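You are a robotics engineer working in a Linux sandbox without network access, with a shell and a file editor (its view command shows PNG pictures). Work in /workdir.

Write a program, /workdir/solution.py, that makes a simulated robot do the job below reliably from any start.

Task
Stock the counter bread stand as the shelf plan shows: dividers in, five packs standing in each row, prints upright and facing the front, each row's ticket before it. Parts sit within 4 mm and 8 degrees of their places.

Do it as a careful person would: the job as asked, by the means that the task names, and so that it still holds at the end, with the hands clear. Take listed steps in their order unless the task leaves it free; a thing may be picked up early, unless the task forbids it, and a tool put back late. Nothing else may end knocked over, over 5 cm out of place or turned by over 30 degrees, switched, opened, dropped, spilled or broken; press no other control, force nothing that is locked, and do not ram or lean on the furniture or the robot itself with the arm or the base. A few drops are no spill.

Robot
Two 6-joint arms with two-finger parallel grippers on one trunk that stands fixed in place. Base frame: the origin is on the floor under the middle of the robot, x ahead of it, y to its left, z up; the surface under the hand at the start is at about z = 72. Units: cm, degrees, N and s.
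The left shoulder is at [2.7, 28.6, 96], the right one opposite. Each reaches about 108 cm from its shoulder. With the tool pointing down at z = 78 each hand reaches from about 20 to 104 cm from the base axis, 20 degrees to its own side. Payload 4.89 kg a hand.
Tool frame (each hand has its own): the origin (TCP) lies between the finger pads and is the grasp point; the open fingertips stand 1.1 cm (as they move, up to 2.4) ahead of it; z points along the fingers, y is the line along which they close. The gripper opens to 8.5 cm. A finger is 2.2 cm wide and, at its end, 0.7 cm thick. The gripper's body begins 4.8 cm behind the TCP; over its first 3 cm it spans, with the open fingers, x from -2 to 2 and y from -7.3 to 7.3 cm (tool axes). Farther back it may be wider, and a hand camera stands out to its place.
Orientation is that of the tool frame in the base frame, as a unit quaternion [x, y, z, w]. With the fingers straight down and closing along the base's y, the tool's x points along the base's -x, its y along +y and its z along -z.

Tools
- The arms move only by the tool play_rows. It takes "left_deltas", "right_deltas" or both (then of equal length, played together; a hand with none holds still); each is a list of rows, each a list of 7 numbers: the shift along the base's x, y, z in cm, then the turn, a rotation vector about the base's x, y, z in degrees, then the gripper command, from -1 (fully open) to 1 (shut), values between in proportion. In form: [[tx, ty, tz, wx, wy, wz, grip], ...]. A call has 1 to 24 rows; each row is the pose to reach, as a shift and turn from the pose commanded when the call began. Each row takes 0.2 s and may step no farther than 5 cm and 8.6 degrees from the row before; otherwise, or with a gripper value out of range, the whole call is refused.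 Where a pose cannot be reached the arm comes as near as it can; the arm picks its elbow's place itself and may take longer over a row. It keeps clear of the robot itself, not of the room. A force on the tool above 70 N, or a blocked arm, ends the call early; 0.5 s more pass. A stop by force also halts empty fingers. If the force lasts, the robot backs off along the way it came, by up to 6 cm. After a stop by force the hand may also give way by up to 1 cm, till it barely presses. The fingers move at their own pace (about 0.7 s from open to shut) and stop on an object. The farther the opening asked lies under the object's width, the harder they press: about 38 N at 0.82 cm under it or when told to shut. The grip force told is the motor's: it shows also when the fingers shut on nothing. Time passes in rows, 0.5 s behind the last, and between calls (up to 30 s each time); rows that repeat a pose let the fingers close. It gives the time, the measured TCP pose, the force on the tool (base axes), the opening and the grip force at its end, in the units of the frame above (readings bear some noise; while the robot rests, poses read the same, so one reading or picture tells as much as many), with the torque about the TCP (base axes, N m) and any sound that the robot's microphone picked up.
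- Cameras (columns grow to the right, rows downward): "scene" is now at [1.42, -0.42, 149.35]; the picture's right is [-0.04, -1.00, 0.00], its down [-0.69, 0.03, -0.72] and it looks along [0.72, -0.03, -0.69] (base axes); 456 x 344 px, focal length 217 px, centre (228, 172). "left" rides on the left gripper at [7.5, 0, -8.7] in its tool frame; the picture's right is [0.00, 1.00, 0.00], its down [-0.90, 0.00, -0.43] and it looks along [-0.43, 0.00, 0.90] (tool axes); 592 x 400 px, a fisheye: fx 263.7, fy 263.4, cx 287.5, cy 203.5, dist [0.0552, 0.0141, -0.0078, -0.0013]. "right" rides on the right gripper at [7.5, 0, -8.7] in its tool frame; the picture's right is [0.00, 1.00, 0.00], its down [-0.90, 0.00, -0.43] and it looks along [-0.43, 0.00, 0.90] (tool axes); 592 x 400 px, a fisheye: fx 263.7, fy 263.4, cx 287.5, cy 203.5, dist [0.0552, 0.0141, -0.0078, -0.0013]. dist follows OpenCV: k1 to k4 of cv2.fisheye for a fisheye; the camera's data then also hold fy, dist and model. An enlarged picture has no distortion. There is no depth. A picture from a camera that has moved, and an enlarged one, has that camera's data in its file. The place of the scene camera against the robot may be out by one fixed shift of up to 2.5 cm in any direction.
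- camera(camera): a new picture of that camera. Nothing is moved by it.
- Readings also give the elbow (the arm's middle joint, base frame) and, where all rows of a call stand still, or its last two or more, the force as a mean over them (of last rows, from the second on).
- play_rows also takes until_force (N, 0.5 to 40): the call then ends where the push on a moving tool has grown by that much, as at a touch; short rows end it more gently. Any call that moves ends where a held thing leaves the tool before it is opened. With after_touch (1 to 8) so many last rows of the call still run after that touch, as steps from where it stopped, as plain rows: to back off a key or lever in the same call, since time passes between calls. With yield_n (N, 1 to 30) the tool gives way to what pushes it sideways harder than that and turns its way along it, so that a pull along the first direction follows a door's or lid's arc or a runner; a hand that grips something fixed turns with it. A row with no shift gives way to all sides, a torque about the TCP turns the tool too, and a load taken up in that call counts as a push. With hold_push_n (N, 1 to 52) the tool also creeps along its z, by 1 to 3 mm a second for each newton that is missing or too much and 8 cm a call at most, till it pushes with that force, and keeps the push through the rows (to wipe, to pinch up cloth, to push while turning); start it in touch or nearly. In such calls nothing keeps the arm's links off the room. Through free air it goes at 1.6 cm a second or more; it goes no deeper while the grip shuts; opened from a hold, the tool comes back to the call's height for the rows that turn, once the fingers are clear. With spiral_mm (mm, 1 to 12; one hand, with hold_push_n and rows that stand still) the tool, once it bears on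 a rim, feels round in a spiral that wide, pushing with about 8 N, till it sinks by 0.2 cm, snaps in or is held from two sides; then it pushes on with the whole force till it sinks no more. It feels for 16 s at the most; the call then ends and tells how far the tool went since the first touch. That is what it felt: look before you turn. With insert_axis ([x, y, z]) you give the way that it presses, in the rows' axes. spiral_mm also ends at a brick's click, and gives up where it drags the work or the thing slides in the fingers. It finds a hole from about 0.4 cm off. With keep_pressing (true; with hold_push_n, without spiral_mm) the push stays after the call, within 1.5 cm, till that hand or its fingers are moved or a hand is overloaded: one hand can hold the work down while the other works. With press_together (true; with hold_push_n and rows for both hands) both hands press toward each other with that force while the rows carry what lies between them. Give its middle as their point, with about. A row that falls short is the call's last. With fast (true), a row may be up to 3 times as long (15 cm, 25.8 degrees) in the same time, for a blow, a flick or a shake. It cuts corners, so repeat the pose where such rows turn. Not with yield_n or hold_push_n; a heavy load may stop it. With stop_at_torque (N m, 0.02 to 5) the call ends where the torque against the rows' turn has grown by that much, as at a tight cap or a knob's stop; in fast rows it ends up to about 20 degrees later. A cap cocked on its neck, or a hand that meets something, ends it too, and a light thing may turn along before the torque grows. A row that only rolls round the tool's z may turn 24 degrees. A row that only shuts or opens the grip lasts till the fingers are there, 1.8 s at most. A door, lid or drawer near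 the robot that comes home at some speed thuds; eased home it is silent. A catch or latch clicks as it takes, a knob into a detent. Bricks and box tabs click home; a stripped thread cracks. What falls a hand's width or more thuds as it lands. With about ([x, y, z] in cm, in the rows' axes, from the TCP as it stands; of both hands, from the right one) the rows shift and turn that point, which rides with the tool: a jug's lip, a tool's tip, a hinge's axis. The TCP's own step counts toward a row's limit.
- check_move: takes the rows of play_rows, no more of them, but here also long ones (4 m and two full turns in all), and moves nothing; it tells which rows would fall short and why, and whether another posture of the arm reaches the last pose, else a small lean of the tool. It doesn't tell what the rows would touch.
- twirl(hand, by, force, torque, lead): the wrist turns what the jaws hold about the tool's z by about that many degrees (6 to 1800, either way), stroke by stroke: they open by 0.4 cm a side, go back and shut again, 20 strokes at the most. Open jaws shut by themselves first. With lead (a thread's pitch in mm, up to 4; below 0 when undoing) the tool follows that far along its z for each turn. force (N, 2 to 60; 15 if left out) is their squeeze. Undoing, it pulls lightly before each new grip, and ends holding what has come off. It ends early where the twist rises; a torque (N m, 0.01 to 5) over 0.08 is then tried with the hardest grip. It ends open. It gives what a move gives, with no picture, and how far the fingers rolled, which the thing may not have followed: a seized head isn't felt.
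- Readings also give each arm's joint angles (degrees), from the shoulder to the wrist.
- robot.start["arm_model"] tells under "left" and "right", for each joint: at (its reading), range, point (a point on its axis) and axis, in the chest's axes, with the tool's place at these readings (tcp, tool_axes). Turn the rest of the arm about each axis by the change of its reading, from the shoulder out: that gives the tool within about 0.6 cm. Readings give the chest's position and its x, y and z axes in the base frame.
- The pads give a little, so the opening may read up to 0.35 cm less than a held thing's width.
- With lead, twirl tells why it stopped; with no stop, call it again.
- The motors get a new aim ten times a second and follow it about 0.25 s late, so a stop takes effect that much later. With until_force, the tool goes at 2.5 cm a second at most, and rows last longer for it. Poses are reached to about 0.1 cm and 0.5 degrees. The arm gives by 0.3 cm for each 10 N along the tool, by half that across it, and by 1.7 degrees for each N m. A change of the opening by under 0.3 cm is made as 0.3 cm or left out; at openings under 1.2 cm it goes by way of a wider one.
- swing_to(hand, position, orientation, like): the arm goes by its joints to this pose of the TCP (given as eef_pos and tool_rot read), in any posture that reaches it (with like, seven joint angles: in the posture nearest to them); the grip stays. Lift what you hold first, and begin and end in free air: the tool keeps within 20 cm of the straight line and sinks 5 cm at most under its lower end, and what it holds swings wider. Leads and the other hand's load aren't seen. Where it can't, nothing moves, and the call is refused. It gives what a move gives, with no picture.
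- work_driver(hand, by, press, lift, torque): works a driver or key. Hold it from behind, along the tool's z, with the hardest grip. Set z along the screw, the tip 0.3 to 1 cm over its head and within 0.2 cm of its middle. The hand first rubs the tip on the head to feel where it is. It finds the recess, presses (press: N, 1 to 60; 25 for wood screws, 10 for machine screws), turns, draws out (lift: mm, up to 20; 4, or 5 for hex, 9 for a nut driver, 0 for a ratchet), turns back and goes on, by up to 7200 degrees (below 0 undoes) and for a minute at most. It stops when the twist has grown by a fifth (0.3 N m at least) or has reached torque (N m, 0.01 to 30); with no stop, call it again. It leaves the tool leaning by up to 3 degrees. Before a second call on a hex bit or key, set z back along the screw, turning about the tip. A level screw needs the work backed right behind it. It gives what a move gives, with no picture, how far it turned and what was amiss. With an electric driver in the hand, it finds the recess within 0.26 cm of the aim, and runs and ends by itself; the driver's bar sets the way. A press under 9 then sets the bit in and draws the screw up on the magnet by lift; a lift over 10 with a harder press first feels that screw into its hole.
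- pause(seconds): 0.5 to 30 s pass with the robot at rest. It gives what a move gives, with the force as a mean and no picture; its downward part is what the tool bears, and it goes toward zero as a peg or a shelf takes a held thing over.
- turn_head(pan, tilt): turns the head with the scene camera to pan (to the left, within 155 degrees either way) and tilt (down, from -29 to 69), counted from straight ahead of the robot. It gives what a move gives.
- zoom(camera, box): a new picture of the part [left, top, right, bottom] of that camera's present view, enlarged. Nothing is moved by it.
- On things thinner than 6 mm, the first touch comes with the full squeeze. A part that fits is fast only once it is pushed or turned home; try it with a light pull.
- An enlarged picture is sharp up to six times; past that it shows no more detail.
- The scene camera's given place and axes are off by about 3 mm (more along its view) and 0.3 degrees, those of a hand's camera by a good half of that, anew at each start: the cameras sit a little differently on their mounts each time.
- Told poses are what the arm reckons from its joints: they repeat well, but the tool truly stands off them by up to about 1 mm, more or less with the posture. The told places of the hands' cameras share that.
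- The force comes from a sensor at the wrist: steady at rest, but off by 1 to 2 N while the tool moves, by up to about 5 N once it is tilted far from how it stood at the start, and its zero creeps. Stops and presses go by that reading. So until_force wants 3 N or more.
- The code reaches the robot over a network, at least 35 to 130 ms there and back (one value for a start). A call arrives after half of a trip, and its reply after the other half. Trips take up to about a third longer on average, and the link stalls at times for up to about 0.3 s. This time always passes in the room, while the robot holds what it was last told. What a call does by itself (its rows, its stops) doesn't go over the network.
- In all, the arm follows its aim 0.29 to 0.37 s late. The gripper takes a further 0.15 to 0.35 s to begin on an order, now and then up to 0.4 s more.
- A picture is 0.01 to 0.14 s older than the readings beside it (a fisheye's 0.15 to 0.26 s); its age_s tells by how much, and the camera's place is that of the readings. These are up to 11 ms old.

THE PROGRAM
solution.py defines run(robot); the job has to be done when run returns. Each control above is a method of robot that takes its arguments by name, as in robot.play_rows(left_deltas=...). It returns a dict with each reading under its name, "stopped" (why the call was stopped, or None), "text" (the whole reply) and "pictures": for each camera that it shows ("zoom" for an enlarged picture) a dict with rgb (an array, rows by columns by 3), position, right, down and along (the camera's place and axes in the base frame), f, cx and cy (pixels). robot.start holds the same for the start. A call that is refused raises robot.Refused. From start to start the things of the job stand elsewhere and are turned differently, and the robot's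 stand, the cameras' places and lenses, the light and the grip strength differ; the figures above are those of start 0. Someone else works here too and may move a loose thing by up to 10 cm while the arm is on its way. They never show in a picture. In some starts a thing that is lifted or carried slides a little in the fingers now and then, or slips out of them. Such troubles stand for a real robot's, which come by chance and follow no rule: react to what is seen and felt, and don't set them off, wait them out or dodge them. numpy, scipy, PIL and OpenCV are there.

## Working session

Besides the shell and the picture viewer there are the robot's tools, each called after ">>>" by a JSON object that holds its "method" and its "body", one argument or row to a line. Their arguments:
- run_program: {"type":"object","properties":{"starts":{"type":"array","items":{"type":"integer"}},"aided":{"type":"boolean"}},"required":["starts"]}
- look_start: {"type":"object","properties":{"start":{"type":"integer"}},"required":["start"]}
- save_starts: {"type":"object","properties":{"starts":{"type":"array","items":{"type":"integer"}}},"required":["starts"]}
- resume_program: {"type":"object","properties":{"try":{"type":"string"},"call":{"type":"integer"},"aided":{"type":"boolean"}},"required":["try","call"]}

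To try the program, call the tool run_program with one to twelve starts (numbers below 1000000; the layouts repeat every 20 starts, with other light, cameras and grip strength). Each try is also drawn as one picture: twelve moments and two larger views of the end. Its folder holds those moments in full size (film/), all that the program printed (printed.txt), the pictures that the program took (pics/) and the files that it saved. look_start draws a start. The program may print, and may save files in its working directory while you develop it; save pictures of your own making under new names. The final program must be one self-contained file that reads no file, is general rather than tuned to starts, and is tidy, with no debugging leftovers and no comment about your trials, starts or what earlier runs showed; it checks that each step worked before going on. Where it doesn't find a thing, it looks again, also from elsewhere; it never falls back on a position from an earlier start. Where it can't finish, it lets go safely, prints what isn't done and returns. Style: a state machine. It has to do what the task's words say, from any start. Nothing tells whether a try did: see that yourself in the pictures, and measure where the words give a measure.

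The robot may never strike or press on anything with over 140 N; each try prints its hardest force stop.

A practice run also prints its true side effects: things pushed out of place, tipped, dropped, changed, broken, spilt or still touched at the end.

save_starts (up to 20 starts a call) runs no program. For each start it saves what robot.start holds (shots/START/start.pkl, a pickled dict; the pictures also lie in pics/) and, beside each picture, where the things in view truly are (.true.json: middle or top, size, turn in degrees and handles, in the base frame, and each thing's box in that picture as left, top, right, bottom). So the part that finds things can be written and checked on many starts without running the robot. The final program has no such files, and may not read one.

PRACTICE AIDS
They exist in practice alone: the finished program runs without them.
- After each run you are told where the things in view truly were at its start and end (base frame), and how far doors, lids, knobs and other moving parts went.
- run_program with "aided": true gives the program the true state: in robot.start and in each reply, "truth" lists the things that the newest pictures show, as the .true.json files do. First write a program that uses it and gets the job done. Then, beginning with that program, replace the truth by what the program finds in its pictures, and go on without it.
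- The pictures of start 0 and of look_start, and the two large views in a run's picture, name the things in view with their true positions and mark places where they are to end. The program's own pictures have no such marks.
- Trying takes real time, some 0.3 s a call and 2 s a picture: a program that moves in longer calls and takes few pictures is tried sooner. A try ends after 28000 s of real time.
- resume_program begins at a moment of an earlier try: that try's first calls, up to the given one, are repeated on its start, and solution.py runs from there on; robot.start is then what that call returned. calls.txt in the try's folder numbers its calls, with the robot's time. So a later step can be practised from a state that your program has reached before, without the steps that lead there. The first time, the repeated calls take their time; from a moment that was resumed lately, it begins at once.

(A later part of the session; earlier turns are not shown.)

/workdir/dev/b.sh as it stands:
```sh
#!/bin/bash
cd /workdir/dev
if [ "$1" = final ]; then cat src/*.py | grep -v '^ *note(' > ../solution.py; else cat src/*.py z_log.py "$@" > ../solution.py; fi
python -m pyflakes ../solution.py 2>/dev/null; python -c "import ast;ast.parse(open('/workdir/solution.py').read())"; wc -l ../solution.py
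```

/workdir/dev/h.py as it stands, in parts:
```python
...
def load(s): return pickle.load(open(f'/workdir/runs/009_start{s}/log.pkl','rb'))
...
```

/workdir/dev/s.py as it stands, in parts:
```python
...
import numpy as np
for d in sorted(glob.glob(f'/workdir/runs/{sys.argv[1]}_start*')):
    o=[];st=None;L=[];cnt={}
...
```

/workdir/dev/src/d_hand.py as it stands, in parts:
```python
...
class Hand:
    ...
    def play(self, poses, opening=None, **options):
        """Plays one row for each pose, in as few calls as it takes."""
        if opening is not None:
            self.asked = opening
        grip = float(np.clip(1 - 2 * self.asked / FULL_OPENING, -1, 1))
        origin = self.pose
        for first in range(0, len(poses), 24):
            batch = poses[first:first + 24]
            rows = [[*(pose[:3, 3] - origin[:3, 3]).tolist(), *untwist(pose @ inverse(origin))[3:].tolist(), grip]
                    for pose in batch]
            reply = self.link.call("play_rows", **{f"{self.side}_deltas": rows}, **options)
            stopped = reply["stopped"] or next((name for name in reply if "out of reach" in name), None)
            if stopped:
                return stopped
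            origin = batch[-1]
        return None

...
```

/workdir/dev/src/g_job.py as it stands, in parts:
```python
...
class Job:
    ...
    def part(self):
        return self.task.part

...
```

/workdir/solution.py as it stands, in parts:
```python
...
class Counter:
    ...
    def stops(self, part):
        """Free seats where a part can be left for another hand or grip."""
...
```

View /workdir/runs/043_start87/film.png

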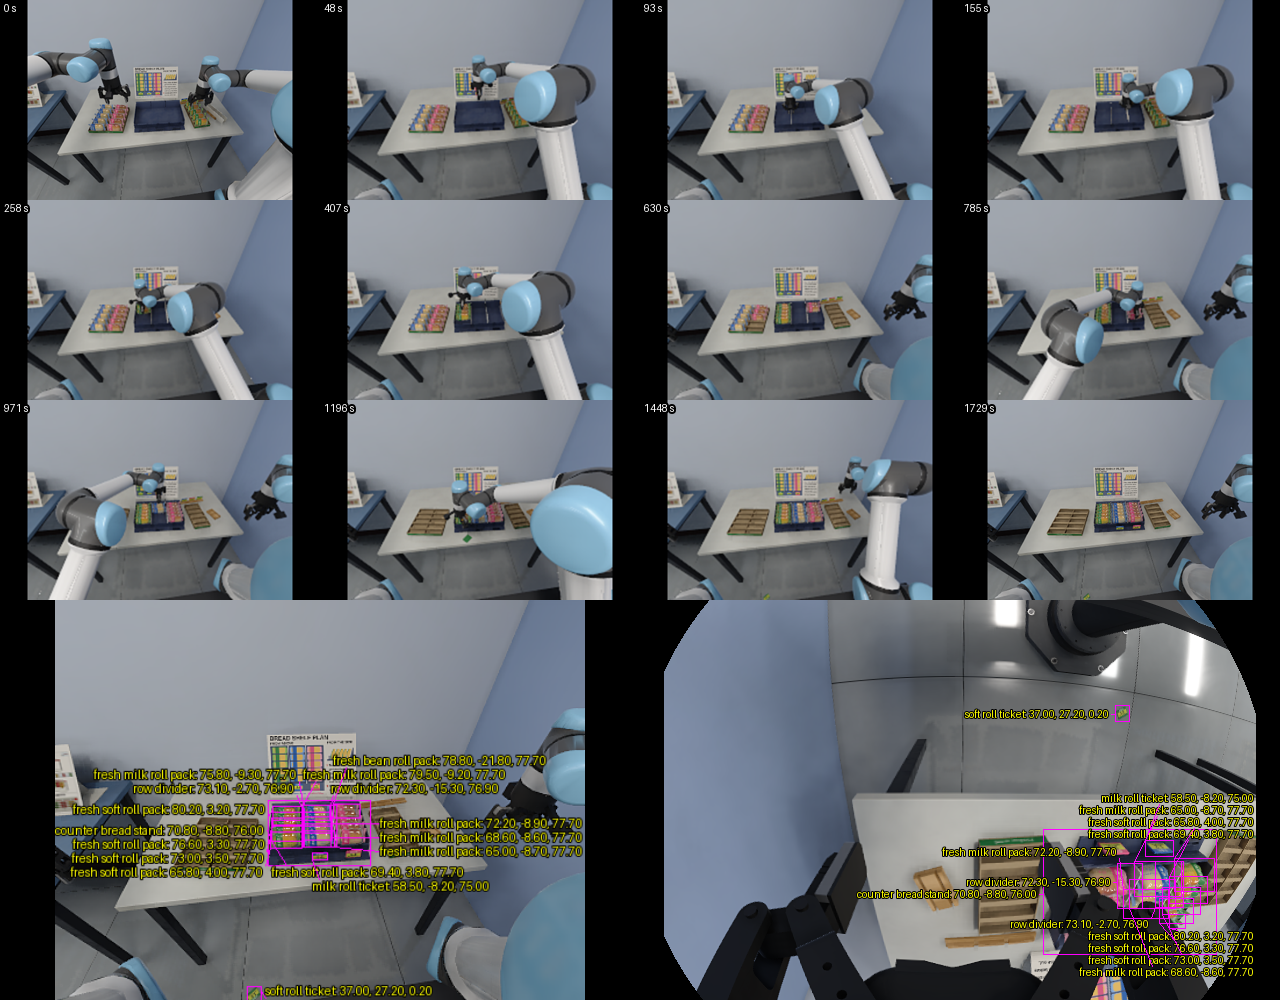

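```bash
cd /workdir/runs/043_start87 && ls film; ls pics | grep png | tr '\n' ' '; echo; awk '{print $1,$2,$4}' calls.txt | sed -n '420,560p' | sed 's/play_rows/p/;s/zoom/Z/;s/camera/CAM/' | tr '\n' ';'; cat pics/$(ls pics | grep json | tail -1) | head -c 600
```

```text
00_0s.png
01_48s.png
02_93s.png
03_155s.png
04_258s.png
05_407s.png
06_630s.png
07_785s.png
08_971s.png
09_1196s.png
10_1448s.png
11_1729s.png
000_left.png 000_right.png 000_scene.png 002_zoom.png 005_zoom.png 007_zoom.png 009_zoom.png 012_zoom.png 014_zoom.png 015_scene.png 016_zoom.png 017_zoom.png 018_zoom.png 019_zoom.png 020_zoom.png 021_zoom.png 022_zoom.png 023_zoom.png 026_zoom.png 029_zoom.png 033_zoom.png 038_zoom.png 042_zoom.png 045_zoom.png 047_zoom.png 057_zoom.png 078_zoom.png 080_zoom.png 090_zoom.png 108_zoom.png 111_zoom.png 113_zoom.png 124_zoom.png 131_zoom.png 138_zoom.png 140_zoom.png 148_zoom.png 155_zoom.png 162_zoom.png 164_zoom.png 172_zoom.png 179_zoom.png 186_zoom.png 188_zoom.png 196_zoom.png 198_zoom.png 200_zoom.png 210_zoom.png 217_zoom.png 224_zoom.png 226_zoom.png 234_zoom.png 239_zoom.png 246_zoom.png 249_zoom.png 252_zoom.png 260_zoom.png 266_zoom.png 273_zoom.png 275_zoom.png 285_zoom.png 287_zoom.png 289_zoom.png 301_zoom.png 308_zoom.png 314_zoom.png 320_zoom.png 324_zoom.png 331_zoom.png 333_zoom.png 335_zoom.png 347_zoom.png 354_zoom.png 360_zoom.png 362_zoom.png 369_zoom.png 371_zoom.png 374_zoom.png 383_zoom.png 390_zoom.png 396_zoom.png 398_zoom.png 405_zoom.png 412_zoom.png 417_zoom.png 423_zoom.png 429_zoom.png 436_zoom.png 438_zoom.png 440_zoom.png 449_zoom.png 456_zoom.png 462_zoom.png 464_zoom.png 471_zoom.png 478_zoom.png 484_zoom.png 486_zoom.png 495_zoom.png 501_zoom.png 508_zoom.png 510_zoom.png 521_zoom.png 527_zoom.png 534_zoom.png 536_zoom.png 547_zoom.png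 553_zoom.png 560_zoom.png 562_zoom.png 565_zoom.png 567_zoom.png 569_zoom.png 577_zoom.png 579_zoom.png 581_zoom.png 585_zoom.png 588_zoom.png 600_zoom.png 602_zoom.png 604_zoom.png 617_zoom.png 619_zoom.png 621_zoom.png 623_scene.png 624_zoom.png 625_zoom.png 626_zoom.png 627_zoom.png 628_zoom.png 629_zoom.png 630_zoom.png 631_zoom.png 633_zoom.png 635_zoom.png 637_zoom.png 639_zoom.png 641_zoom.png 643_zoom.png 645_zoom.png 648_zoom.png 650_zoom.png 652_zoom.png 655_zoom.png 657_zoom.png 659_zoom.png 663_zoom.png 665_zoom.png 667_zoom.png 670_zoom.png 672_zoom.png 674_zoom.png 676_zoom.png 678_zoom.png 680_zoom.png 683_zoom.png 685_zoom.png 687_zoom.png 689_zoom.png 691_zoom.png 694_zoom.png 697_zoom.png 699_zoom.png 701_zoom.png 703_zoom.png 706_zoom.png 708_zoom.png 710_zoom.png 713_zoom.png 715_zoom.png 717_zoom.png 720_zoom.png 722_zoom.png 724_zoom.png 728_zoom.png 730_zoom.png 732_zoom.png 735_zoom.png 737_zoom.png 739_zoom.png 742_zoom.png 744_zoom.png 746_zoom.png 749_zoom.png 751_zoom.png 753_zoom.png 756_zoom.png 759_zoom.png 761_zoom.png 764_zoom.png 766_zoom.png 768_zoom.png 770_zoom.png 772_zoom.png 779_zoom.png 785_zoom.png 787_zoom.png 789_zoom.png 797_zoom.png 803_zoom.png 805_zoom.png 807_zoom.png 
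420 965.8 p;421 967.1 p;422 970.6 p;423 970.7 Z;424 972.5 p;425 974.6 p;426 977.9 p;427 980.2 p;428 981.9 p;429 982.0 Z;430 986.1 p;431 986.2 Z;432 988.1 p;433 993.6 p;434 995.9 p;435 998.0 p;436 999.5 p;437 1000.8 p;438 1002.6 p;439 1006.9 p;440 1007.0 Z;441 1009.3 p;442 1014.8 p;443 1016.3 p;444 1017.6 p;445 1021.1 p;446 1021.2 Z;447 1023.2 p;448 1025.3 p;449 1028.8 p;450 1031.1 p;451 1032.8 p;452 1032.8 Z;453 1037.0 p;454 1037.1 Z;455 1039.0 p;456 1044.5 p;457 1047.0 p;458 1048.2 p;459 1049.5 p;460 1050.8 p;461 1052.1 p;462 1053.4 p;463 1055.3 p;464 1059.6 p;465 1059.7 Z;466 1062.1 p;467 1067.6 p;468 1069.3 p;469 1070.4 p;470 1073.9 p;471 1074.0 Z;472 1076.2 p;473 1078.3 p;474 1081.8 p;475 1084.1 p;476 1085.8 p;477 1085.9 Z;478 1090.0 p;479 1090.1 Z;480 1091.9 p;481 1097.4 p;482 1099.9 p;483 1101.2 p;484 1102.3 p;485 1103.4 p;486 1104.7 p;487 1105.8 p;488 1107.7 p;489 1112.0 p;490 1112.1 Z;491 1114.2 p;492 1119.7 p;493 1121.0 p;494 1122.3 p;495 1126.0 p;496 1126.1 Z;497 1127.9 p;498 1130.0 p;499 1133.5 p;500 1135.8 p;501 1137.3 p;502 1137.4 Z;503 1141.4 p;504 1141.5 Z;505 1145.8 p;506 1150.1 p;507 1150.2 Z;508 1155.2 p;509 1155.3 Z;510 1160.0 p;511 1160.1 Z;512 1161.9 p;513 1167.4 p;514 1169.7 p;515 1171.4 p;516 1173.1 p;517 1177.5 p;518 1179.6 p;519 1179.7 Z;520 1183.8 p;521 1183.9 Z;522 1188.0 p;523 1188.1 Z;524 1196.2 p;525 1198.7 p;526 1198.8 Z;527 1203.5 p;528 1208.0 p;529 1208.1 Z;530 1216.3 p;531 1222.5 p;532 1224.1 p;533 1229.7 p;534 1231.5 p;535 1232.8 p;536 1234.1 p;537 1235.5 p;538 1237.4 p;539 1240.8 p;540 1243.3 p;541 1243.3 Z;542 1247.5 p;543 1247.5 Z;544 1251.6 p;545 1251.7 Z;546 1261.9 p;547 1263.2 p;548 1265.1 p;549 1270.5 p;550 1272.5 p;551 1273.5 p;552 1274.8 p;553 1276.3 p;554 1278.0 p;555 1281.0 p;556 1284.3 p;557 1284.4 Z;558 1288.5 p;559 1288.6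 Z;560 1292.7 p;{"position": [56.16, -14.3, 101.36], "right": [0.0622, 0.998, -0.0044], "down": [0.9022, -0.0543, 0.4278], "along": [0.4268, -0.0305, -0.9038], "f": 260.0, "cx": 294.7, "cy": 303.6, "age_s": 0.217}
```

```bash
cd /workdir/runs/043_start87 && python -c "
import cv2,numpy as np,json
fs=[569,577,579,581,585,588,600,602,604,617,619,621]
ims=[]
for f in fs:
    im=cv2.resize(cv2.imread(f'pics/{f}_zoom.png'),(330,330));j=json.load(open(f'pics/{f}_zoom.json'))
    cv2.putText(im,f'{f} {np.round(j[\"position\"]).astype(int)}',(4,16),0,.5,(0,255,255),1);ims.append(im)
cv2.imwrite('/tmp/m.png',np.vstack([np.hstack(ims[i:i+4]) for i in (0,4,8)]))
"
```

```text
(no output)
```

View /tmp/m.png

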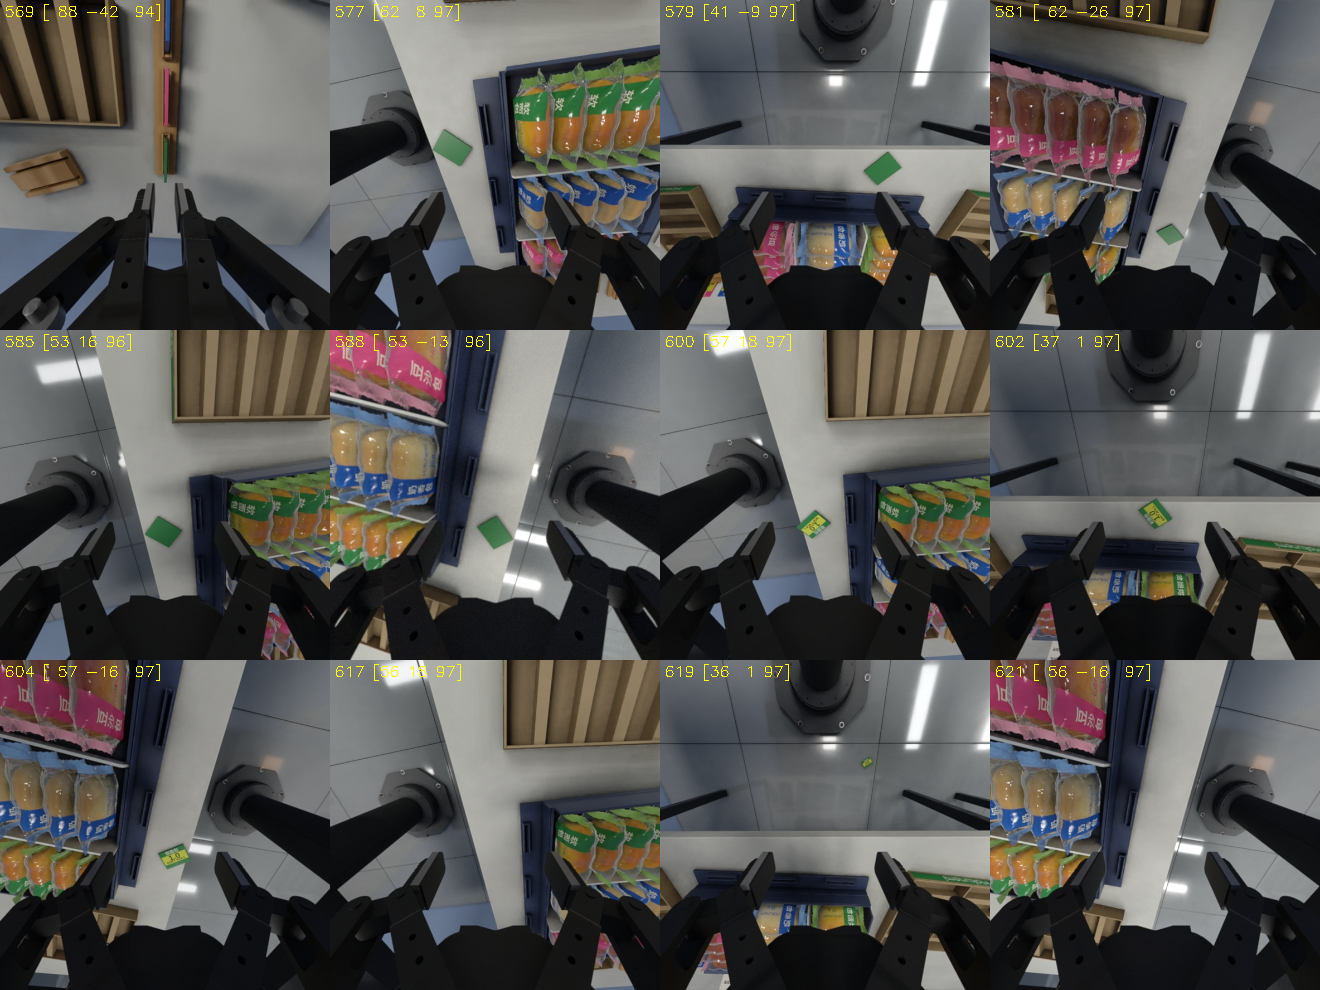

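```bash
cd /workdir/dev && cat > x10.py <<'E'
def run(robot):
    s=robot.start
    print(s['text'][:900])
    for t in s.get('truth') or []:
        if 'ticket' in t['name']: print(t)
    for side in('left','right'):
        if s[side+'_opening']<7:
            r=robot.zoom(camera=side,box=[188,150,388,350])
            for t in r.get('truth') or []:
                if 'soft roll ticket' in t['name']: print(t)
E
./b.sh x10.py
```

```text
2072 ../solution.py
```

>>> {"method": "resume_program", "body": {
  "try": "043_start87",
  "call": 538,
  "aided": true
}}

```text
start 87: the program ran to its end; ended at 1238 s after 1 calls; force stops 0; side effects: row soft ticket is still touched; picture: runs/044_start87/film.png
truly, at the start (base frame, cm): counter bread stand middle [70.8, -8.8, 76.0], turned -93.0 degrees; row divider middle [68.4, -53.5, 75.3], turned -70.0 degrees; row divider middle [69.6, -56.9, 75.3], turned -70.0 degrees; fresh soft roll pack middle [59.9, -40.7, 75.7], turned -88.0 degrees; fresh soft roll pack middle [65.1, -40.4, 75.7], turned -87.0 degrees; fresh soft roll pack middle [70.3, -40.1, 75.7], turned -87.0 degrees; fresh soft roll pack middle [75.5, -39.9, 75.7], turned -88.0 degrees; fresh soft roll pack middle [80.6, -39.6, 75.7], turned -88.0 degrees; soft roll ticket middle [88.4, -49.8, 75.0], turned -86.0 degrees; fresh milk roll pack middle [64.6, 37.5, 75.7], turned -98.0 degrees; fresh milk roll pack middle [69.7, 36.8, 75.7], turned -98.0 degrees; fresh milk roll pack middle [74.9, 36.1, 75.7], turned -98.0 degrees; fresh milk roll pack middle [80.0, 35.4, 75.7], turned -98.0 degrees; fresh milk roll pack middle [85.1, 34.8, 75.7], turned -99.0 degrees; milk roll ticket middle [87.3, -34.6, 75.0], turned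 -86.0 degrees; fresh bean roll pack middle [62.9, 25.1, 75.7], turned -98.0 degrees
truly, at the end (base frame, cm): counter bread stand middle [70.8, -8.8, 76.0], turned -93.0 degrees; row divider middle [72.3, -15.3, 76.9], turned -93.0 degrees; row divider middle [73.1, -2.7, 76.9], turned -93.0 degrees; fresh soft roll pack middle [80.2, 3.2, 77.7], turned -93.0 degrees; fresh soft roll pack middle [76.6, 3.3, 77.7], turned -93.0 degrees; fresh soft roll pack middle [73.0, 3.5, 77.7], turned -92.0 degrees; fresh soft roll pack middle [69.4, 3.8, 77.7], turned -93.0 degrees; fresh soft roll pack middle [65.8, 4.0, 77.7], turned -92.0 degrees; soft roll ticket middle [52.7, 1.5, 75.0], turned 135.0 degrees; fresh milk roll pack middle [79.4, -9.2, 77.7], turned -94.0 degrees; fresh milk roll pack middle [75.8, -9.3, 77.7], turned -92.0 degrees; fresh milk roll pack middle [72.2, -8.9, 77.7], turned -91.0 degrees; fresh milk roll pack middle [68.6, -8.6, 77.7], turned -91.0 degrees; fresh milk roll pack middle [65.0, -8.7, 77.7], turned -93.0 degrees; milk roll ticket middle [87.2, -34.7, 75.0], turned -86.0 degrees; fresh bean roll pack middle [78.8, -21.8, 77.7], turned -94.0 degrees
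time_s: 1237.4
left_eef_pos: [37.99, 52.03, 104.05]
left_tool_rot: [0.002, 1.0, -0.002, -0.002]
left_wrist_force: [0.0, 0.1, -0.3]
left_mean force: [0.06, 0.06, -0.24]
left_ft_torque: [-0.02, 0.0, 0.0]
left_opening: 8.53
left_grasp_force: 0.0
left_joint angles: [-41.0, -24.8, 0.0, 124.0, 98.9, 90.0, -41.1]
left_elbow: [-7.0, 29.81, 134.62]
right_eef_pos: [52.64, 1.49, 76.85]
right_tool_rot: [0.925, 0.381, 0.003, -0.002]
right_wrist_force: [-0.8, 1.8, 1.0]
right_mean force: [-0.83, 1.67, 0.96]
right_ft_torque: [-0.25, -0.13, -0.02]
right_opening: 5.6
right_grasp_force: 17.9
right_joint angles: [30.8, 37.2, 0.0, 100.3, 137.8, 89.8, 166.0]
right_elbow: [27.71, -28.18, 129.9]
right joints allow a turn about the tool's z of: [10.0, -340.0]
chest position: [-0.01, -0.01, 95.98]
chest axes: [[1.0, 0.0, 0.0], [0.0, 1.0, 0.0], [0.0, 0.0, 1.0]]
head pan, tilt: [-6.9, 40.3]
{'name': 'soft roll ticket', 'centre': [52.7, 1.5, 75.0], 'size': [5.6, 0.4, 4.4], 'yaw': 135.0, 'tilt': 90, 'foot_top_z': [74.8, 75.2]}
{'name': 'milk roll ticket', 'centre': [87.2, -34.7, 75.0], 'size': [5.6, 0.4, 4.4], 'yaw': -86.0, 'tilt': 0, 'foot_top_z': [72.8, 77.2]}
{'name': 'soft roll ticket', 'centre': [52.7, 1.5, 75.0], 'size': [5.6, 0.4, 4.4], 'yaw': 135.0, 'tilt': 90, 'foot_top_z': [74.8, 75.2]}
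```

```bash
cd /workdir && tail -12 solution.py && ls runs | tail -3 && ls runs/044_start87/pics
```

```text
        except Exception: _w(traceback.format_exc())
        _w('real',time.time()-t0);pickle.dump(_EV,open('log.pkl','wb'))
def run(robot):
    s=robot.start
    print(s['text'][:900])
    for t in s.get('truth') or []:
        if 'ticket' in t['name']: print(t)
    for side in('left','right'):
        if s[side+'_opening']<7:
            r=robot.zoom(camera=side,box=[188,150,388,350])
            for t in r.get('truth') or []:
                if 'soft roll ticket' in t['name']: print(t)
043_start94
043_start95
044_start87
599_zoom.json
599_zoom.png
```

>>> {"method": "resume_program", "body": {
  "try": "043_start87",
  "call": 539,
  "aided": true
}}

```text
start 87: the program ran to its end; ended at 1243 s after 1 calls; force stops 0; side effects: row soft ticket is still touched; picture: runs/045_start87/film.png
truly, at the start (base frame, cm): counter bread stand middle [70.8, -8.8, 76.0], turned -93.0 degrees; row divider middle [68.4, -53.5, 75.3], turned -70.0 degrees; row divider middle [69.6, -56.9, 75.3], turned -70.0 degrees; fresh soft roll pack middle [59.9, -40.7, 75.7], turned -88.0 degrees; fresh soft roll pack middle [65.1, -40.4, 75.7], turned -87.0 degrees; fresh soft roll pack middle [70.3, -40.1, 75.7], turned -87.0 degrees; fresh soft roll pack middle [75.5, -39.9, 75.7], turned -88.0 degrees; fresh soft roll pack middle [80.6, -39.6, 75.7], turned -88.0 degrees; soft roll ticket middle [88.4, -49.8, 75.0], turned -86.0 degrees; fresh milk roll pack middle [64.6, 37.5, 75.7], turned -98.0 degrees; fresh milk roll pack middle [69.7, 36.8, 75.7], turned -98.0 degrees; fresh milk roll pack middle [74.9, 36.1, 75.7], turned -98.0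 degrees; fresh milk roll pack middle [80.0, 35.4, 75.7], turned -98.0 degrees; fresh milk roll pack middle [85.1, 34.8, 75.7], turned -99.0 degrees; milk roll ticket middle [87.3, -34.6, 75.0], turned -86.0 degrees; fresh bean roll pack middle [62.9, 25.1, 75.7], turned -98.0 degrees
truly, at the end (base frame, cm): counter bread stand middle [70.8, -8.8, 76.0], turned -93.0 degrees; row divider middle [72.3, -15.3, 76.9], turned -93.0 degrees; row divider middle [73.1, -2.7, 76.9], turned -93.0 degrees; fresh soft roll pack middle [80.2, 3.2, 77.7], turned -93.0 degrees; fresh soft roll pack middle [76.6, 3.3, 77.7], turned -93.0 degrees; fresh soft roll pack middle [73.0, 3.5, 77.7], turned -92.0 degrees; fresh soft roll pack middle [69.4, 3.8, 77.7], turned -93.0 degrees; fresh soft roll pack middle [65.8, 4.0, 77.7], turned -92.0 degrees; soft roll ticket middle [59.6, 1.2, 100.7], turned -162.0 degrees; fresh milk roll pack middle [79.4, -9.2, 77.7], turned -94.0 degrees; fresh milk roll pack middle [75.8, -9.3, 77.7], turned -92.0 degrees; fresh milk roll pack middle [72.2, -8.9, 77.7], turned -91.0 degrees; fresh milk roll pack middle [68.6, -8.6, 77.7], turned -91.0 degrees; fresh milk roll pack middle [65.0, -8.7, 77.7], turned -93.0 degrees; fresh bean roll pack middle [78.8, -21.8, 77.7], turned -94.0 degrees; fresh bean roll pack middle [75.2, -21.6, 77.7], turned -93.0 degrees
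time_s: 1243.0
left_eef_pos: [38.0, 52.03, 104.05]
left_tool_rot: [0.002, 1.0, -0.002, -0.002]
left_wrist_force: [-0.1, 0.3, -0.6]
left_ft_torque: [-0.04, -0.02, -0.01]
left_opening: 8.53
left_grasp_force: 0.0
left_joint angles: [-41.0, -24.8, 0.0, 124.0, 98.9, 90.0, -41.1]
left_elbow: [-7.01, 29.78, 134.6]
right_eef_pos: [58.76, 0.3, 102.1]
right_tool_rot: [0.51, 0.784, 0.343, 0.08]
right_wrist_force: [-0.9, 1.1, 0.2]
right_ft_torque: [-0.23, -0.07, -0.14]
right_opening: 5.6
right_grasp_force: 18.9
right_joint angles: [22.1, 14.5, 0.0, 111.8, 165.5, 75.8, 93.3]
right_elbow: [15.6, -37.4, 137.2]
right joints allow a turn about the tool's z of: [80.0, -260.0]
chest position: [-0.01, -0.01, 95.98]
chest axes: [[1.0, 0.0, 0.0], [0.0, 1.0, 0.0], [0.0, 0.0, 1.0]]
head pan, tilt: [-6.9, 40.3]
{'name': 'soft roll ticket', 'centre': [59.6, 1.2, 100.7], 'size': [5.6, 0.4, 4.4], 'yaw': -162.0, 'tilt': 77, 'foot_top_z': [98.3, 103.0]}
{'name': 'soft roll ticket', 'centre': [59.6, 1.2, 100.7], 'size': [5.6, 0.4, 4.4], 'yaw': -162.0, 'tilt': 77, 'foot_top_z': [98.3, 103.0]}
```

>>> {"method": "resume_program", "body": {
  "try": "043_start87",
  "call": 555,
  "aided": true
}}

```text
start 87: the program ran to its end; ended at 1284 s after 1 calls; force stops 0; side effects: row soft ticket on the floor; picture: runs/046_start87/film.png
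truly, at the start (base frame, cm): counter bread stand middle [70.8, -8.8, 76.0], turned -93.0 degrees; row divider middle [68.4, -53.5, 75.3], turned -70.0 degrees; row divider middle [69.6, -56.9, 75.3], turned -70.0 degrees; fresh soft roll pack middle [59.9, -40.7, 75.7], turned -88.0 degrees; fresh soft roll pack middle [65.1, -40.4, 75.7], turned -87.0 degrees; fresh soft roll pack middle [70.3, -40.1, 75.7], turned -87.0 degrees; fresh soft roll pack middle [75.5, -39.9, 75.7], turned -88.0 degrees; fresh soft roll pack middle [80.6, -39.6, 75.7], turned -88.0 degrees; soft roll ticket middle [88.4, -49.8, 75.0], turned -86.0 degrees; fresh milk roll pack middle [64.6, 37.5, 75.7], turned -98.0 degrees; fresh milk roll pack middle [69.7, 36.8, 75.7], turned -98.0 degrees; fresh milk roll pack middle [74.9, 36.1, 75.7], turned -98.0 degrees; fresh milk roll pack middle [80.0, 35.4, 75.7], turned -98.0 degrees; fresh milk roll pack middle [85.1, 34.8, 75.7], turned -99.0 degrees; milk roll ticket middle [87.3, -34.6, 75.0], turned -86.0 degrees; fresh bean roll pack middle [62.9, 25.1, 75.7], turned -98.0 degrees
truly, at the end (base frame, cm): counter bread stand middle [70.8, -8.8, 76.0], turned -93.0 degrees; row divider middle [72.3, -15.3, 76.9], turned -93.0 degrees; row divider middle [73.1, -2.7, 76.9], turned -93.0 degrees; fresh soft roll pack middle [80.2, 3.2, 77.7], turned -93.0 degrees; fresh soft roll pack middle [76.6, 3.3, 77.7], turned -93.0 degrees; fresh soft roll pack middle [73.0, 3.5, 77.7], turned -92.0 degrees; fresh soft roll pack middle [69.4, 3.8, 77.7], turned -93.0 degrees; fresh soft roll pack middle [65.8, 4.0, 77.7], turned -92.0 degrees; soft roll ticket middle [-3.1, -65.2, 0.2], turned -26.0 degrees; fresh milk roll pack middle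 [79.4, -9.2, 77.7], turned -94.0 degrees; fresh milk roll pack middle [75.8, -9.3, 77.7], turned -92.0 degrees; fresh milk roll pack middle [72.2, -8.9, 77.7], turned -91.0 degrees; fresh milk roll pack middle [68.6, -8.6, 77.7], turned -91.0 degrees; fresh milk roll pack middle [65.0, -8.7, 77.7], turned -93.0 degrees; milk roll ticket middle [87.2, -34.7, 75.0], turned -86.0 degrees; fresh bean roll pack middle [78.8, -21.8, 77.7], turned -94.0 degrees
time_s: 1283.8
left_eef_pos: [38.0, 52.03, 104.05]
left_tool_rot: [0.002, 1.0, -0.002, -0.002]
left_wrist_force: [-0.1, 0.3, -1.1]
left_ft_torque: [-0.05, -0.02, 0.01]
left_opening: 8.53
left_grasp_force: 0.0
left_joint angles: [-41.0, -24.8, 0.0, 124.0, 98.9, 90.0, -41.1]
left_elbow: [-7.01, 29.78, 134.6]
right_eef_pos: [66.86, -1.36, 103.86]
right_tool_rot: [-0.555, 0.719, 0.271, 0.318]
right_wrist_force: [-1.7, 1.8, 0.6]
right_ft_torque: [-0.35, -0.13, -0.27]
right_opening: 5.32
right_grasp_force: 0.0
right_joint angles: [9.1, 23.0, 0.0, 96.6, 142.1, 44.9, -56.8]
right_elbow: [22.3, -38.7, 135.1]
right joints allow a turn about the tool's z of: [230.0, -110.0]
chest position: [-0.01, -0.02, 95.98]
chest axes: [[1.0, 0.0, -0.0001], [0.0, 1.0, 0.0001], [0.0001, -0.0001, 1.0]]
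head pan, tilt: [-6.9, 40.3]
{'name': 'soft roll ticket', 'centre': [-3.1, -65.2, 0.2], 'size': [5.6, 0.4, 4.4], 'yaw': -26.0, 'tilt': 90, 'foot_top_z': [0.0, 0.4]}
{'name': 'soft roll ticket', 'centre': [-3.1, -65.2, 0.2], 'size': [5.6, 0.4, 4.4], 'yaw': -26.0, 'tilt': 90, 'foot_top_z': [0.0, 0.4]}
```

```bash
cd /workdir/runs && python - <<'E'
import glob,re
for f in sorted(glob.glob('0[234]*_start*/res.txt')):
    L=open(f).read().split('\n');part=None
    for i,l in enumerate(L):
        m=re.match(r'\w+ (divider|\w+ pack|\w+ ticket)',l)
        if m: part=m.group(1).split()[-1]
        if l.startswith('   seize') and part in('ticket','divider'):
            w=l.split()
            try: sh,o,q=float(w[1]),float(w[2]),float(w[3])
            except: continue
            if o>4.8 and q>5:
                nx=[x.split()[0] if not x.startswith(' ') else ('LEFT' if 'left the tool' in x else 'DROP' if 'DROP' in x else '') for x in L[i+1:i+7] if x]
                print(f[:12],part[:3],sh,q,' '.join([x for x in nx if x][:3]),end=' | ')
E
```

```text
027_start13/ tic 0.69 20.5 carry check_offer | 027_start13/ tic 0.77 17.5 carry check_offer | 027_start5/r tic 0.63 19.2 carry check_offer | 027_start5/r tic 0.67 18.9 carry check_offer | 029_start13/ tic 0.58 17.2 carry check_offer | 029_start13/ tic 0.0 16.7 carry check_offer | 029_start19/ tic 0.0 17.4 carry check_offer | 029_start5/r tic 0.0 19.3 carry check_offer | 030_start44/ tic 0.0 19.3 carry check_offer | 032_start11/ tic 0.62 15.6 carry check_offer | 032_start13/ tic 0.55 17.1 carry check_offer | 032_start13/ tic 0.6 17.5 carry check_offer | 032_start19/ tic 0.49 17.6 carry check_offer | 032_start5/r tic 0.57 18.6 carry check_offer | 032_start5/r tic 0.58 18.1 carry check_offer | 032_start5/r tic 0.59 18.1 carry check_offer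 | 033_start52/ tic 0.0 18.4 carry check_offer | 033_start61/ tic 0.0 15.7 carry align enter | 038_start6/r div 0.41 17.6 carry check_offer | 038_start6/r div 0.42 16.4 carry check_offer | 038_start7/r div 0.43 5.1 carry check_offer | 038_start9/r div 0.4 17.7 carry check_offer | 038_start9/r div 0.0 17.5 carry check_offer | 039_start77/ tic 0.0 17.4 carry align enter | 039_start77/ tic 0.0 17.8 carry align enter | 039_start77/ tic 0.0 18.2 carry align enter | 039_start80/ div 0.0 16.5 carry check_offer take_over | 039_start80/ tic 0.0 27.8 trace judge | 041_start1/r div 0.49 22.9 carry check_offer take_over | 042_start12/ div 0.52 21.3 carry DROP lost | 042_start14/ div 0.0 19.3 carry check_offer take_over | 042_start14/ div 0.46 19.2 carry check_offer take_over | 042_start3/r div 0.0 23.6 carry DROP lost | 042_start3/r div 0.0 22.0 carry check_offer take_over | 042_start9/r div 0.0 23.0 carry check_offer take_over | 042_start9/r div 0.0 22.6 carry check_offer take_over | 
```

```bash
cd /workdir/dev && cp bak/final043.py ../solution.py && cd ../runs && python -c "
import cv2,numpy as np,glob
ims=[cv2.resize(cv2.imread(f),(420,420)) for f in glob.glob('044_start87/pics/*.png')+glob.glob('045_start87/pics/*.png')]
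cv2.imwrite('/tmp/g.png',np.hstack(ims))
" && cat > /workdir/dev/last.py <<'E'
import cv2,numpy as np,glob,sys
ims=[]
for d in sorted(glob.glob(f'/workdir/runs/{sys.argv[1]}_start*'),key=lambda d:int(d.split('start')[-1])):
    f=sorted(glob.glob(d+'/pics/*_zoom.png'),key=lambda f:int(f.split('/')[-1].split('_')[0]))[-1]
    im=cv2.imread(f);h,w=im.shape[:2];im=cv2.resize(cv2.rotate(im[int(.08*h):int(.8*h)],cv2.ROTATE_180),(450,324));cv2.putText(im,d.split('_')[-1],(4,18),0,.6,(0,255,255),2);ims.append(im)
ims+=[0*ims[0]]*(-len(ims)%3)
cv2.imwrite('/tmp/m.png',np.vstack([np.hstack(ims[i:i+3]) for i in range(0,len(ims),3)]))
E
python /workdir/dev/last.py 043
```

```text
(no output)
```

View /tmp/g.png

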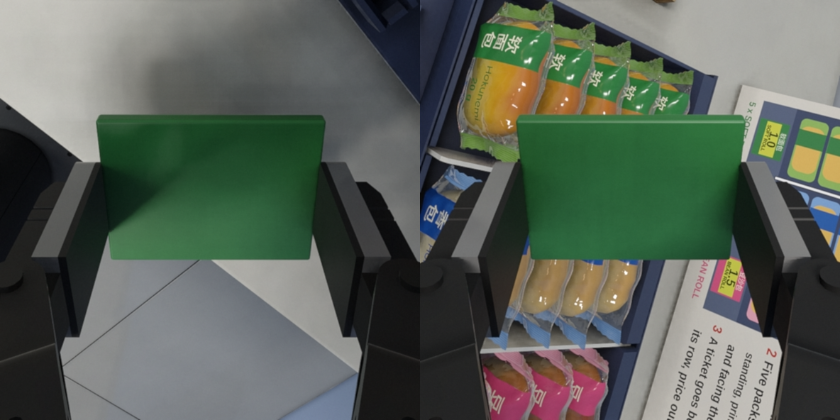

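View /tmp/m.png

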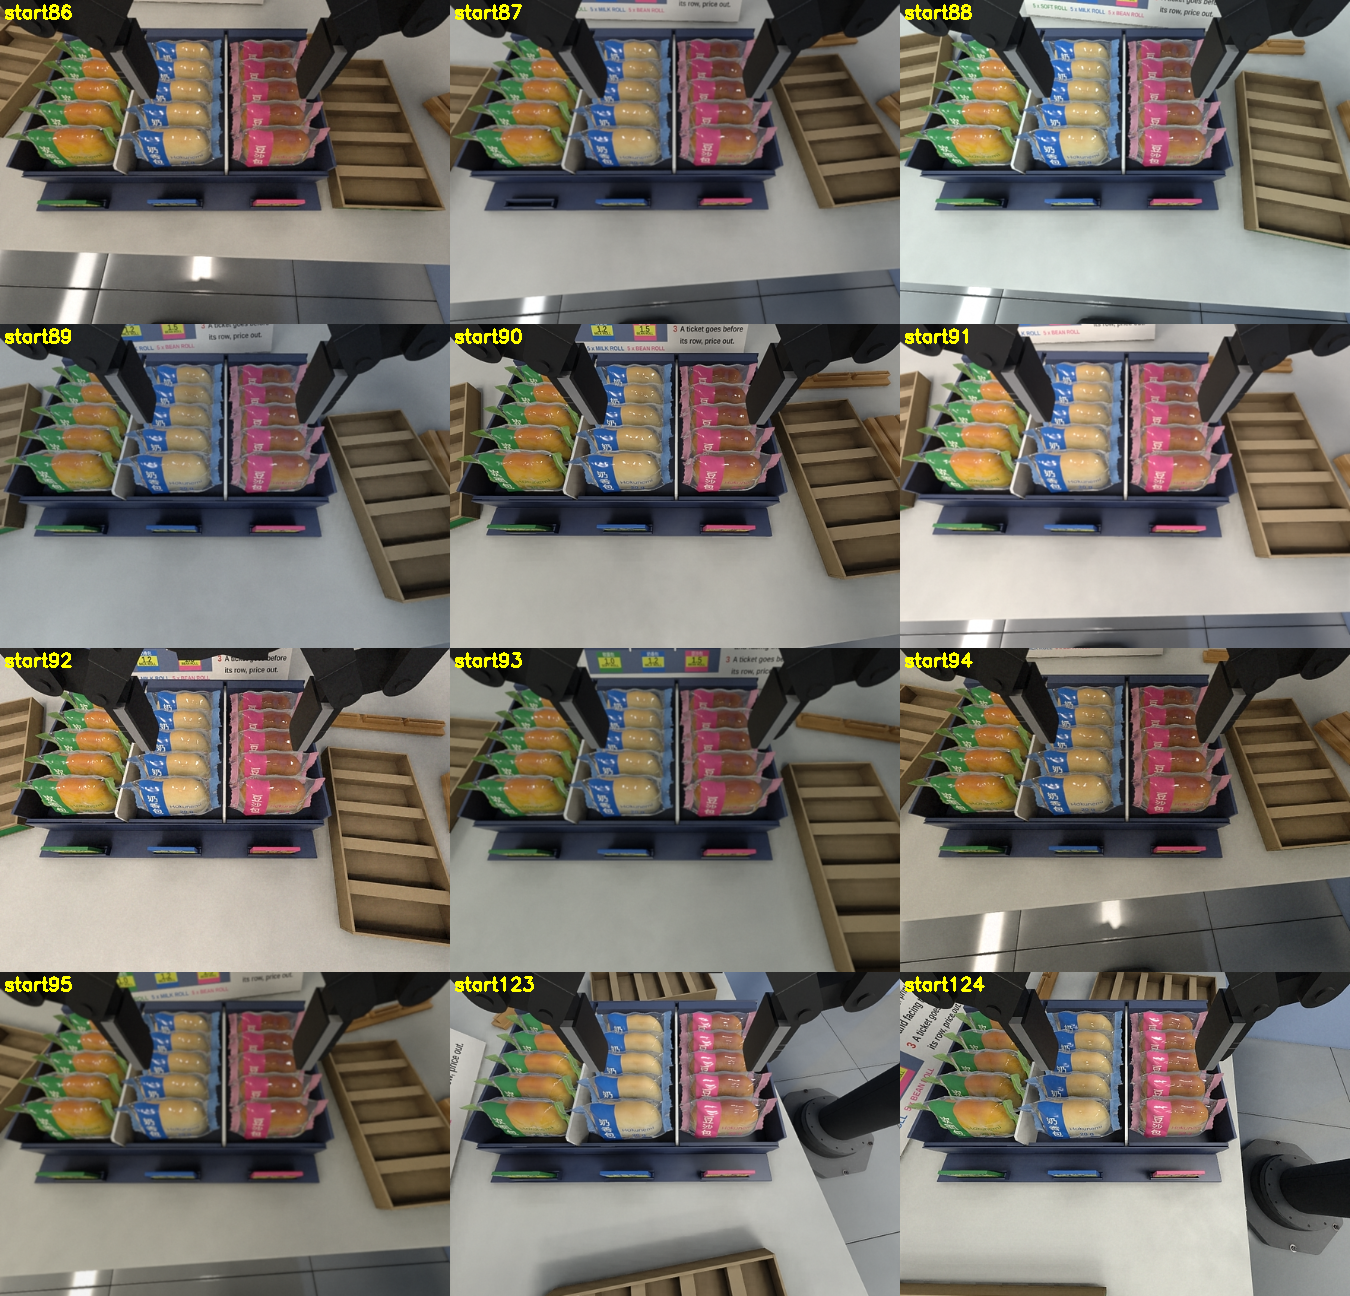

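```bash
cd /workdir/dev && cat > slips.py <<'E'
# finds look-rounds (three pictures from about the same height, 100 degrees apart) in runs without a log
import glob,json,sys,numpy as np,cv2
ims=[]
for d in sorted(glob.glob(f'/workdir/runs/{sys.argv[1]}_start*'),key=lambda d:int(d.split('start')[-1])):
    fs=sorted(glob.glob(d+'/pics/*_zoom.json'),key=lambda f:int(f.split('/')[-1].split('_')[0]))
    J=[json.load(open(f)) for f in fs];n=[int(f.split('/')[-1].split('_')[0]) for f in fs]
    yaw=[np.degrees(np.arctan2(-j['right'][0],j['right'][1])) for j in J];hits=[]
    for i in range(len(J)-2):
        if J[i]['position'][2]<130 and abs(yaw[i]+100)<14 and ((abs(yaw[i+1])<14 and abs(yaw[i+2]-100)<14 and n[i+2]-n[i]<9) or (abs(yaw[i+1]-100)<8 and abs(yaw[i]+100)<8 and n[i+1]-n[i]<5 and n[i]>45)):
            if not hits or n[i]-hits[-1]>10:
                im=cv2.resize(cv2.imread(fs[i].replace('json','png')),(300,300));cv2.putText(im,f"{d.split('start')[-1]}:{n[i]}",(4,18),0,.6,(0,255,255),2);ims.append(im)
            hits.append(n[i])
    print(d.split('_')[-1],hits[:9],'scene',[f.split('/')[-1][:3] for f in sorted(glob.glob(d+'/pics/*_scene.png'))][2:])
    if len(hits)>9: ims=ims[:len(ims)-sum(1 for a,b in zip(hits,hits[1:]) if b-a>10 and b>=hits[9])]
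ims=ims[:16];ims+=[0*ims[0]]*(-len(ims)%4)
cv2.imwrite('/tmp/m.png',np.vstack([np.hstack(ims[i:i+4]) for i in range(0,len(ims),4)]))
E
python slips.py 043
```

```text
start86 [] scene []
start87 [196, 285, 331, 369, 577, 585, 600, 617, 641] scene ['623']
start88 [] scene []
start89 [] scene []
start90 [289, 356, 422, 554] scene ['112', '119', '132', '139']
start91 [367, 384] scene []
start92 [] scene []
start93 [405, 412, 427, 451, 461] scene []
start94 [] scene []
start95 [] scene ['106']
start123 [569, 688] scene ['107', '119', '271']
start124 [548] scene []
```

View /tmp/m.png

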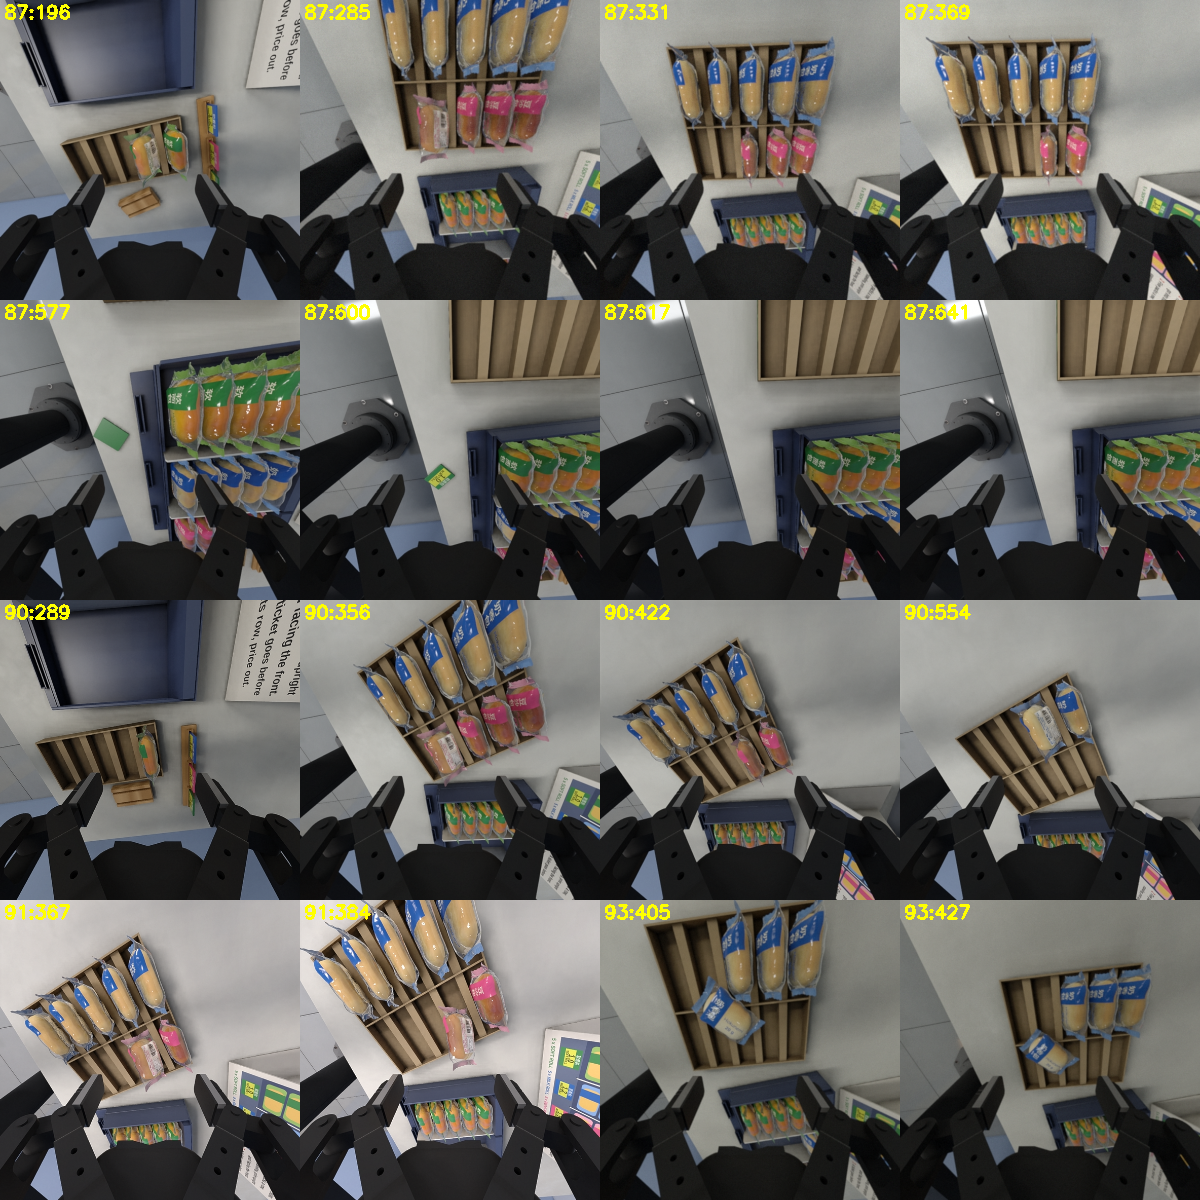

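```bash
cd /workdir/runs && ls 043_start123/pics | grep png | sed 's/_zoom.png//' | tr '\n' ' ' | cut -c150-900; echo; python -c "
import cv2,numpy as np,glob
def nxt(s,n):
    fs=sorted(glob.glob(f'043_start{s}/pics/*_zoom.png'),key=lambda f:int(f.split('/')[-1].split('_')[0]))
    return next(f for f in fs if int(f.split('/')[-1].split('_')[0])>=n)
ims=[]
for s,n in [(90,113),(90,140),(95,107),(123,108),(123,262),(123,569),(123,688),(124,548)]:
    f=nxt(s,n);im=cv2.resize(cv2.imread(f),(300,280));cv2.putText(im,f'{s}:'+f.split('/')[-1][:3],(4,18),0,.6,(0,255,255),2);ims.append(im)
cv2.imwrite('/tmp/m.png',np.vstack([np.hstack(ims[:4]),np.hstack(ims[4:])]))
"
```

```text
7_scene.png 108 111 119_scene.png 120 123 141 143 145 155 162 167 177 184 190 194 203 209 214 222 228 235 238 249 255 259 269 271_scene.png 272 273 274 275 276 277 279 283 290 296 299 308 315 319 327 333 339 343 351 358 362 369 376 382 384 386 396 402 408 410 418 424 430 432 440 445 451 453 461 466 472 479 485 487 494 501 507 509 511 524 531 537 539 546 552 559 561 569 571 573 582 588 594 596 603 610 616 618 625 631 637 640 642 645 647 655 663 666 673 680 683 686 688 690 692 703 711 713 720 727 730 732 740 748 750 752 
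```

View /tmp/m.png

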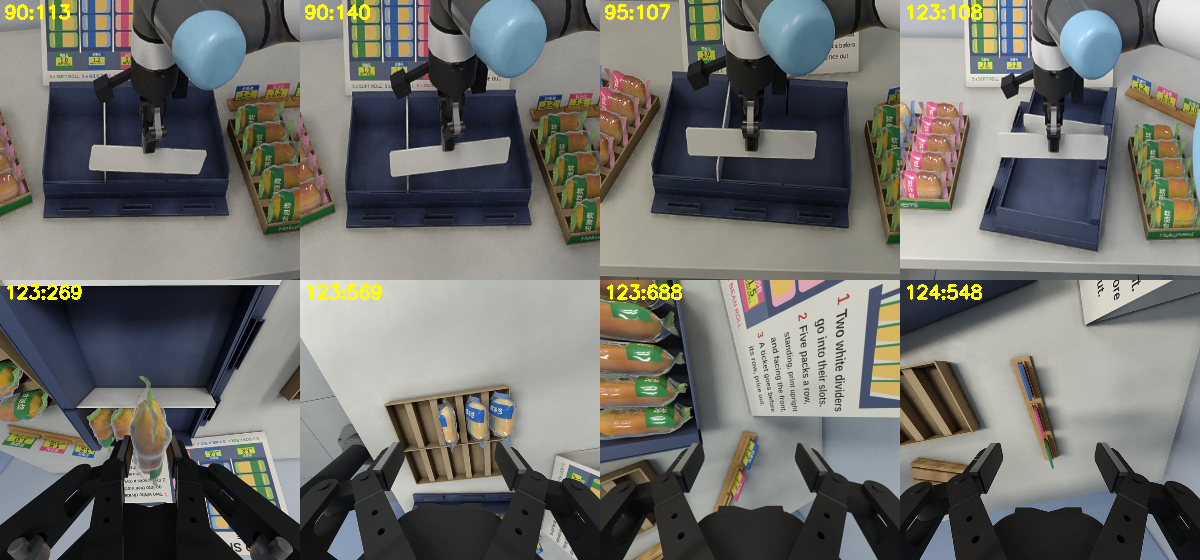

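```bash
cd /workdir/dev && ./b.sh final && cmp ../solution.py bak/final043.py && echo same && tail -3 ../solution.py
```

```text
1968 ../solution.py
same

def run(robot):
    Job(robot).run()
```

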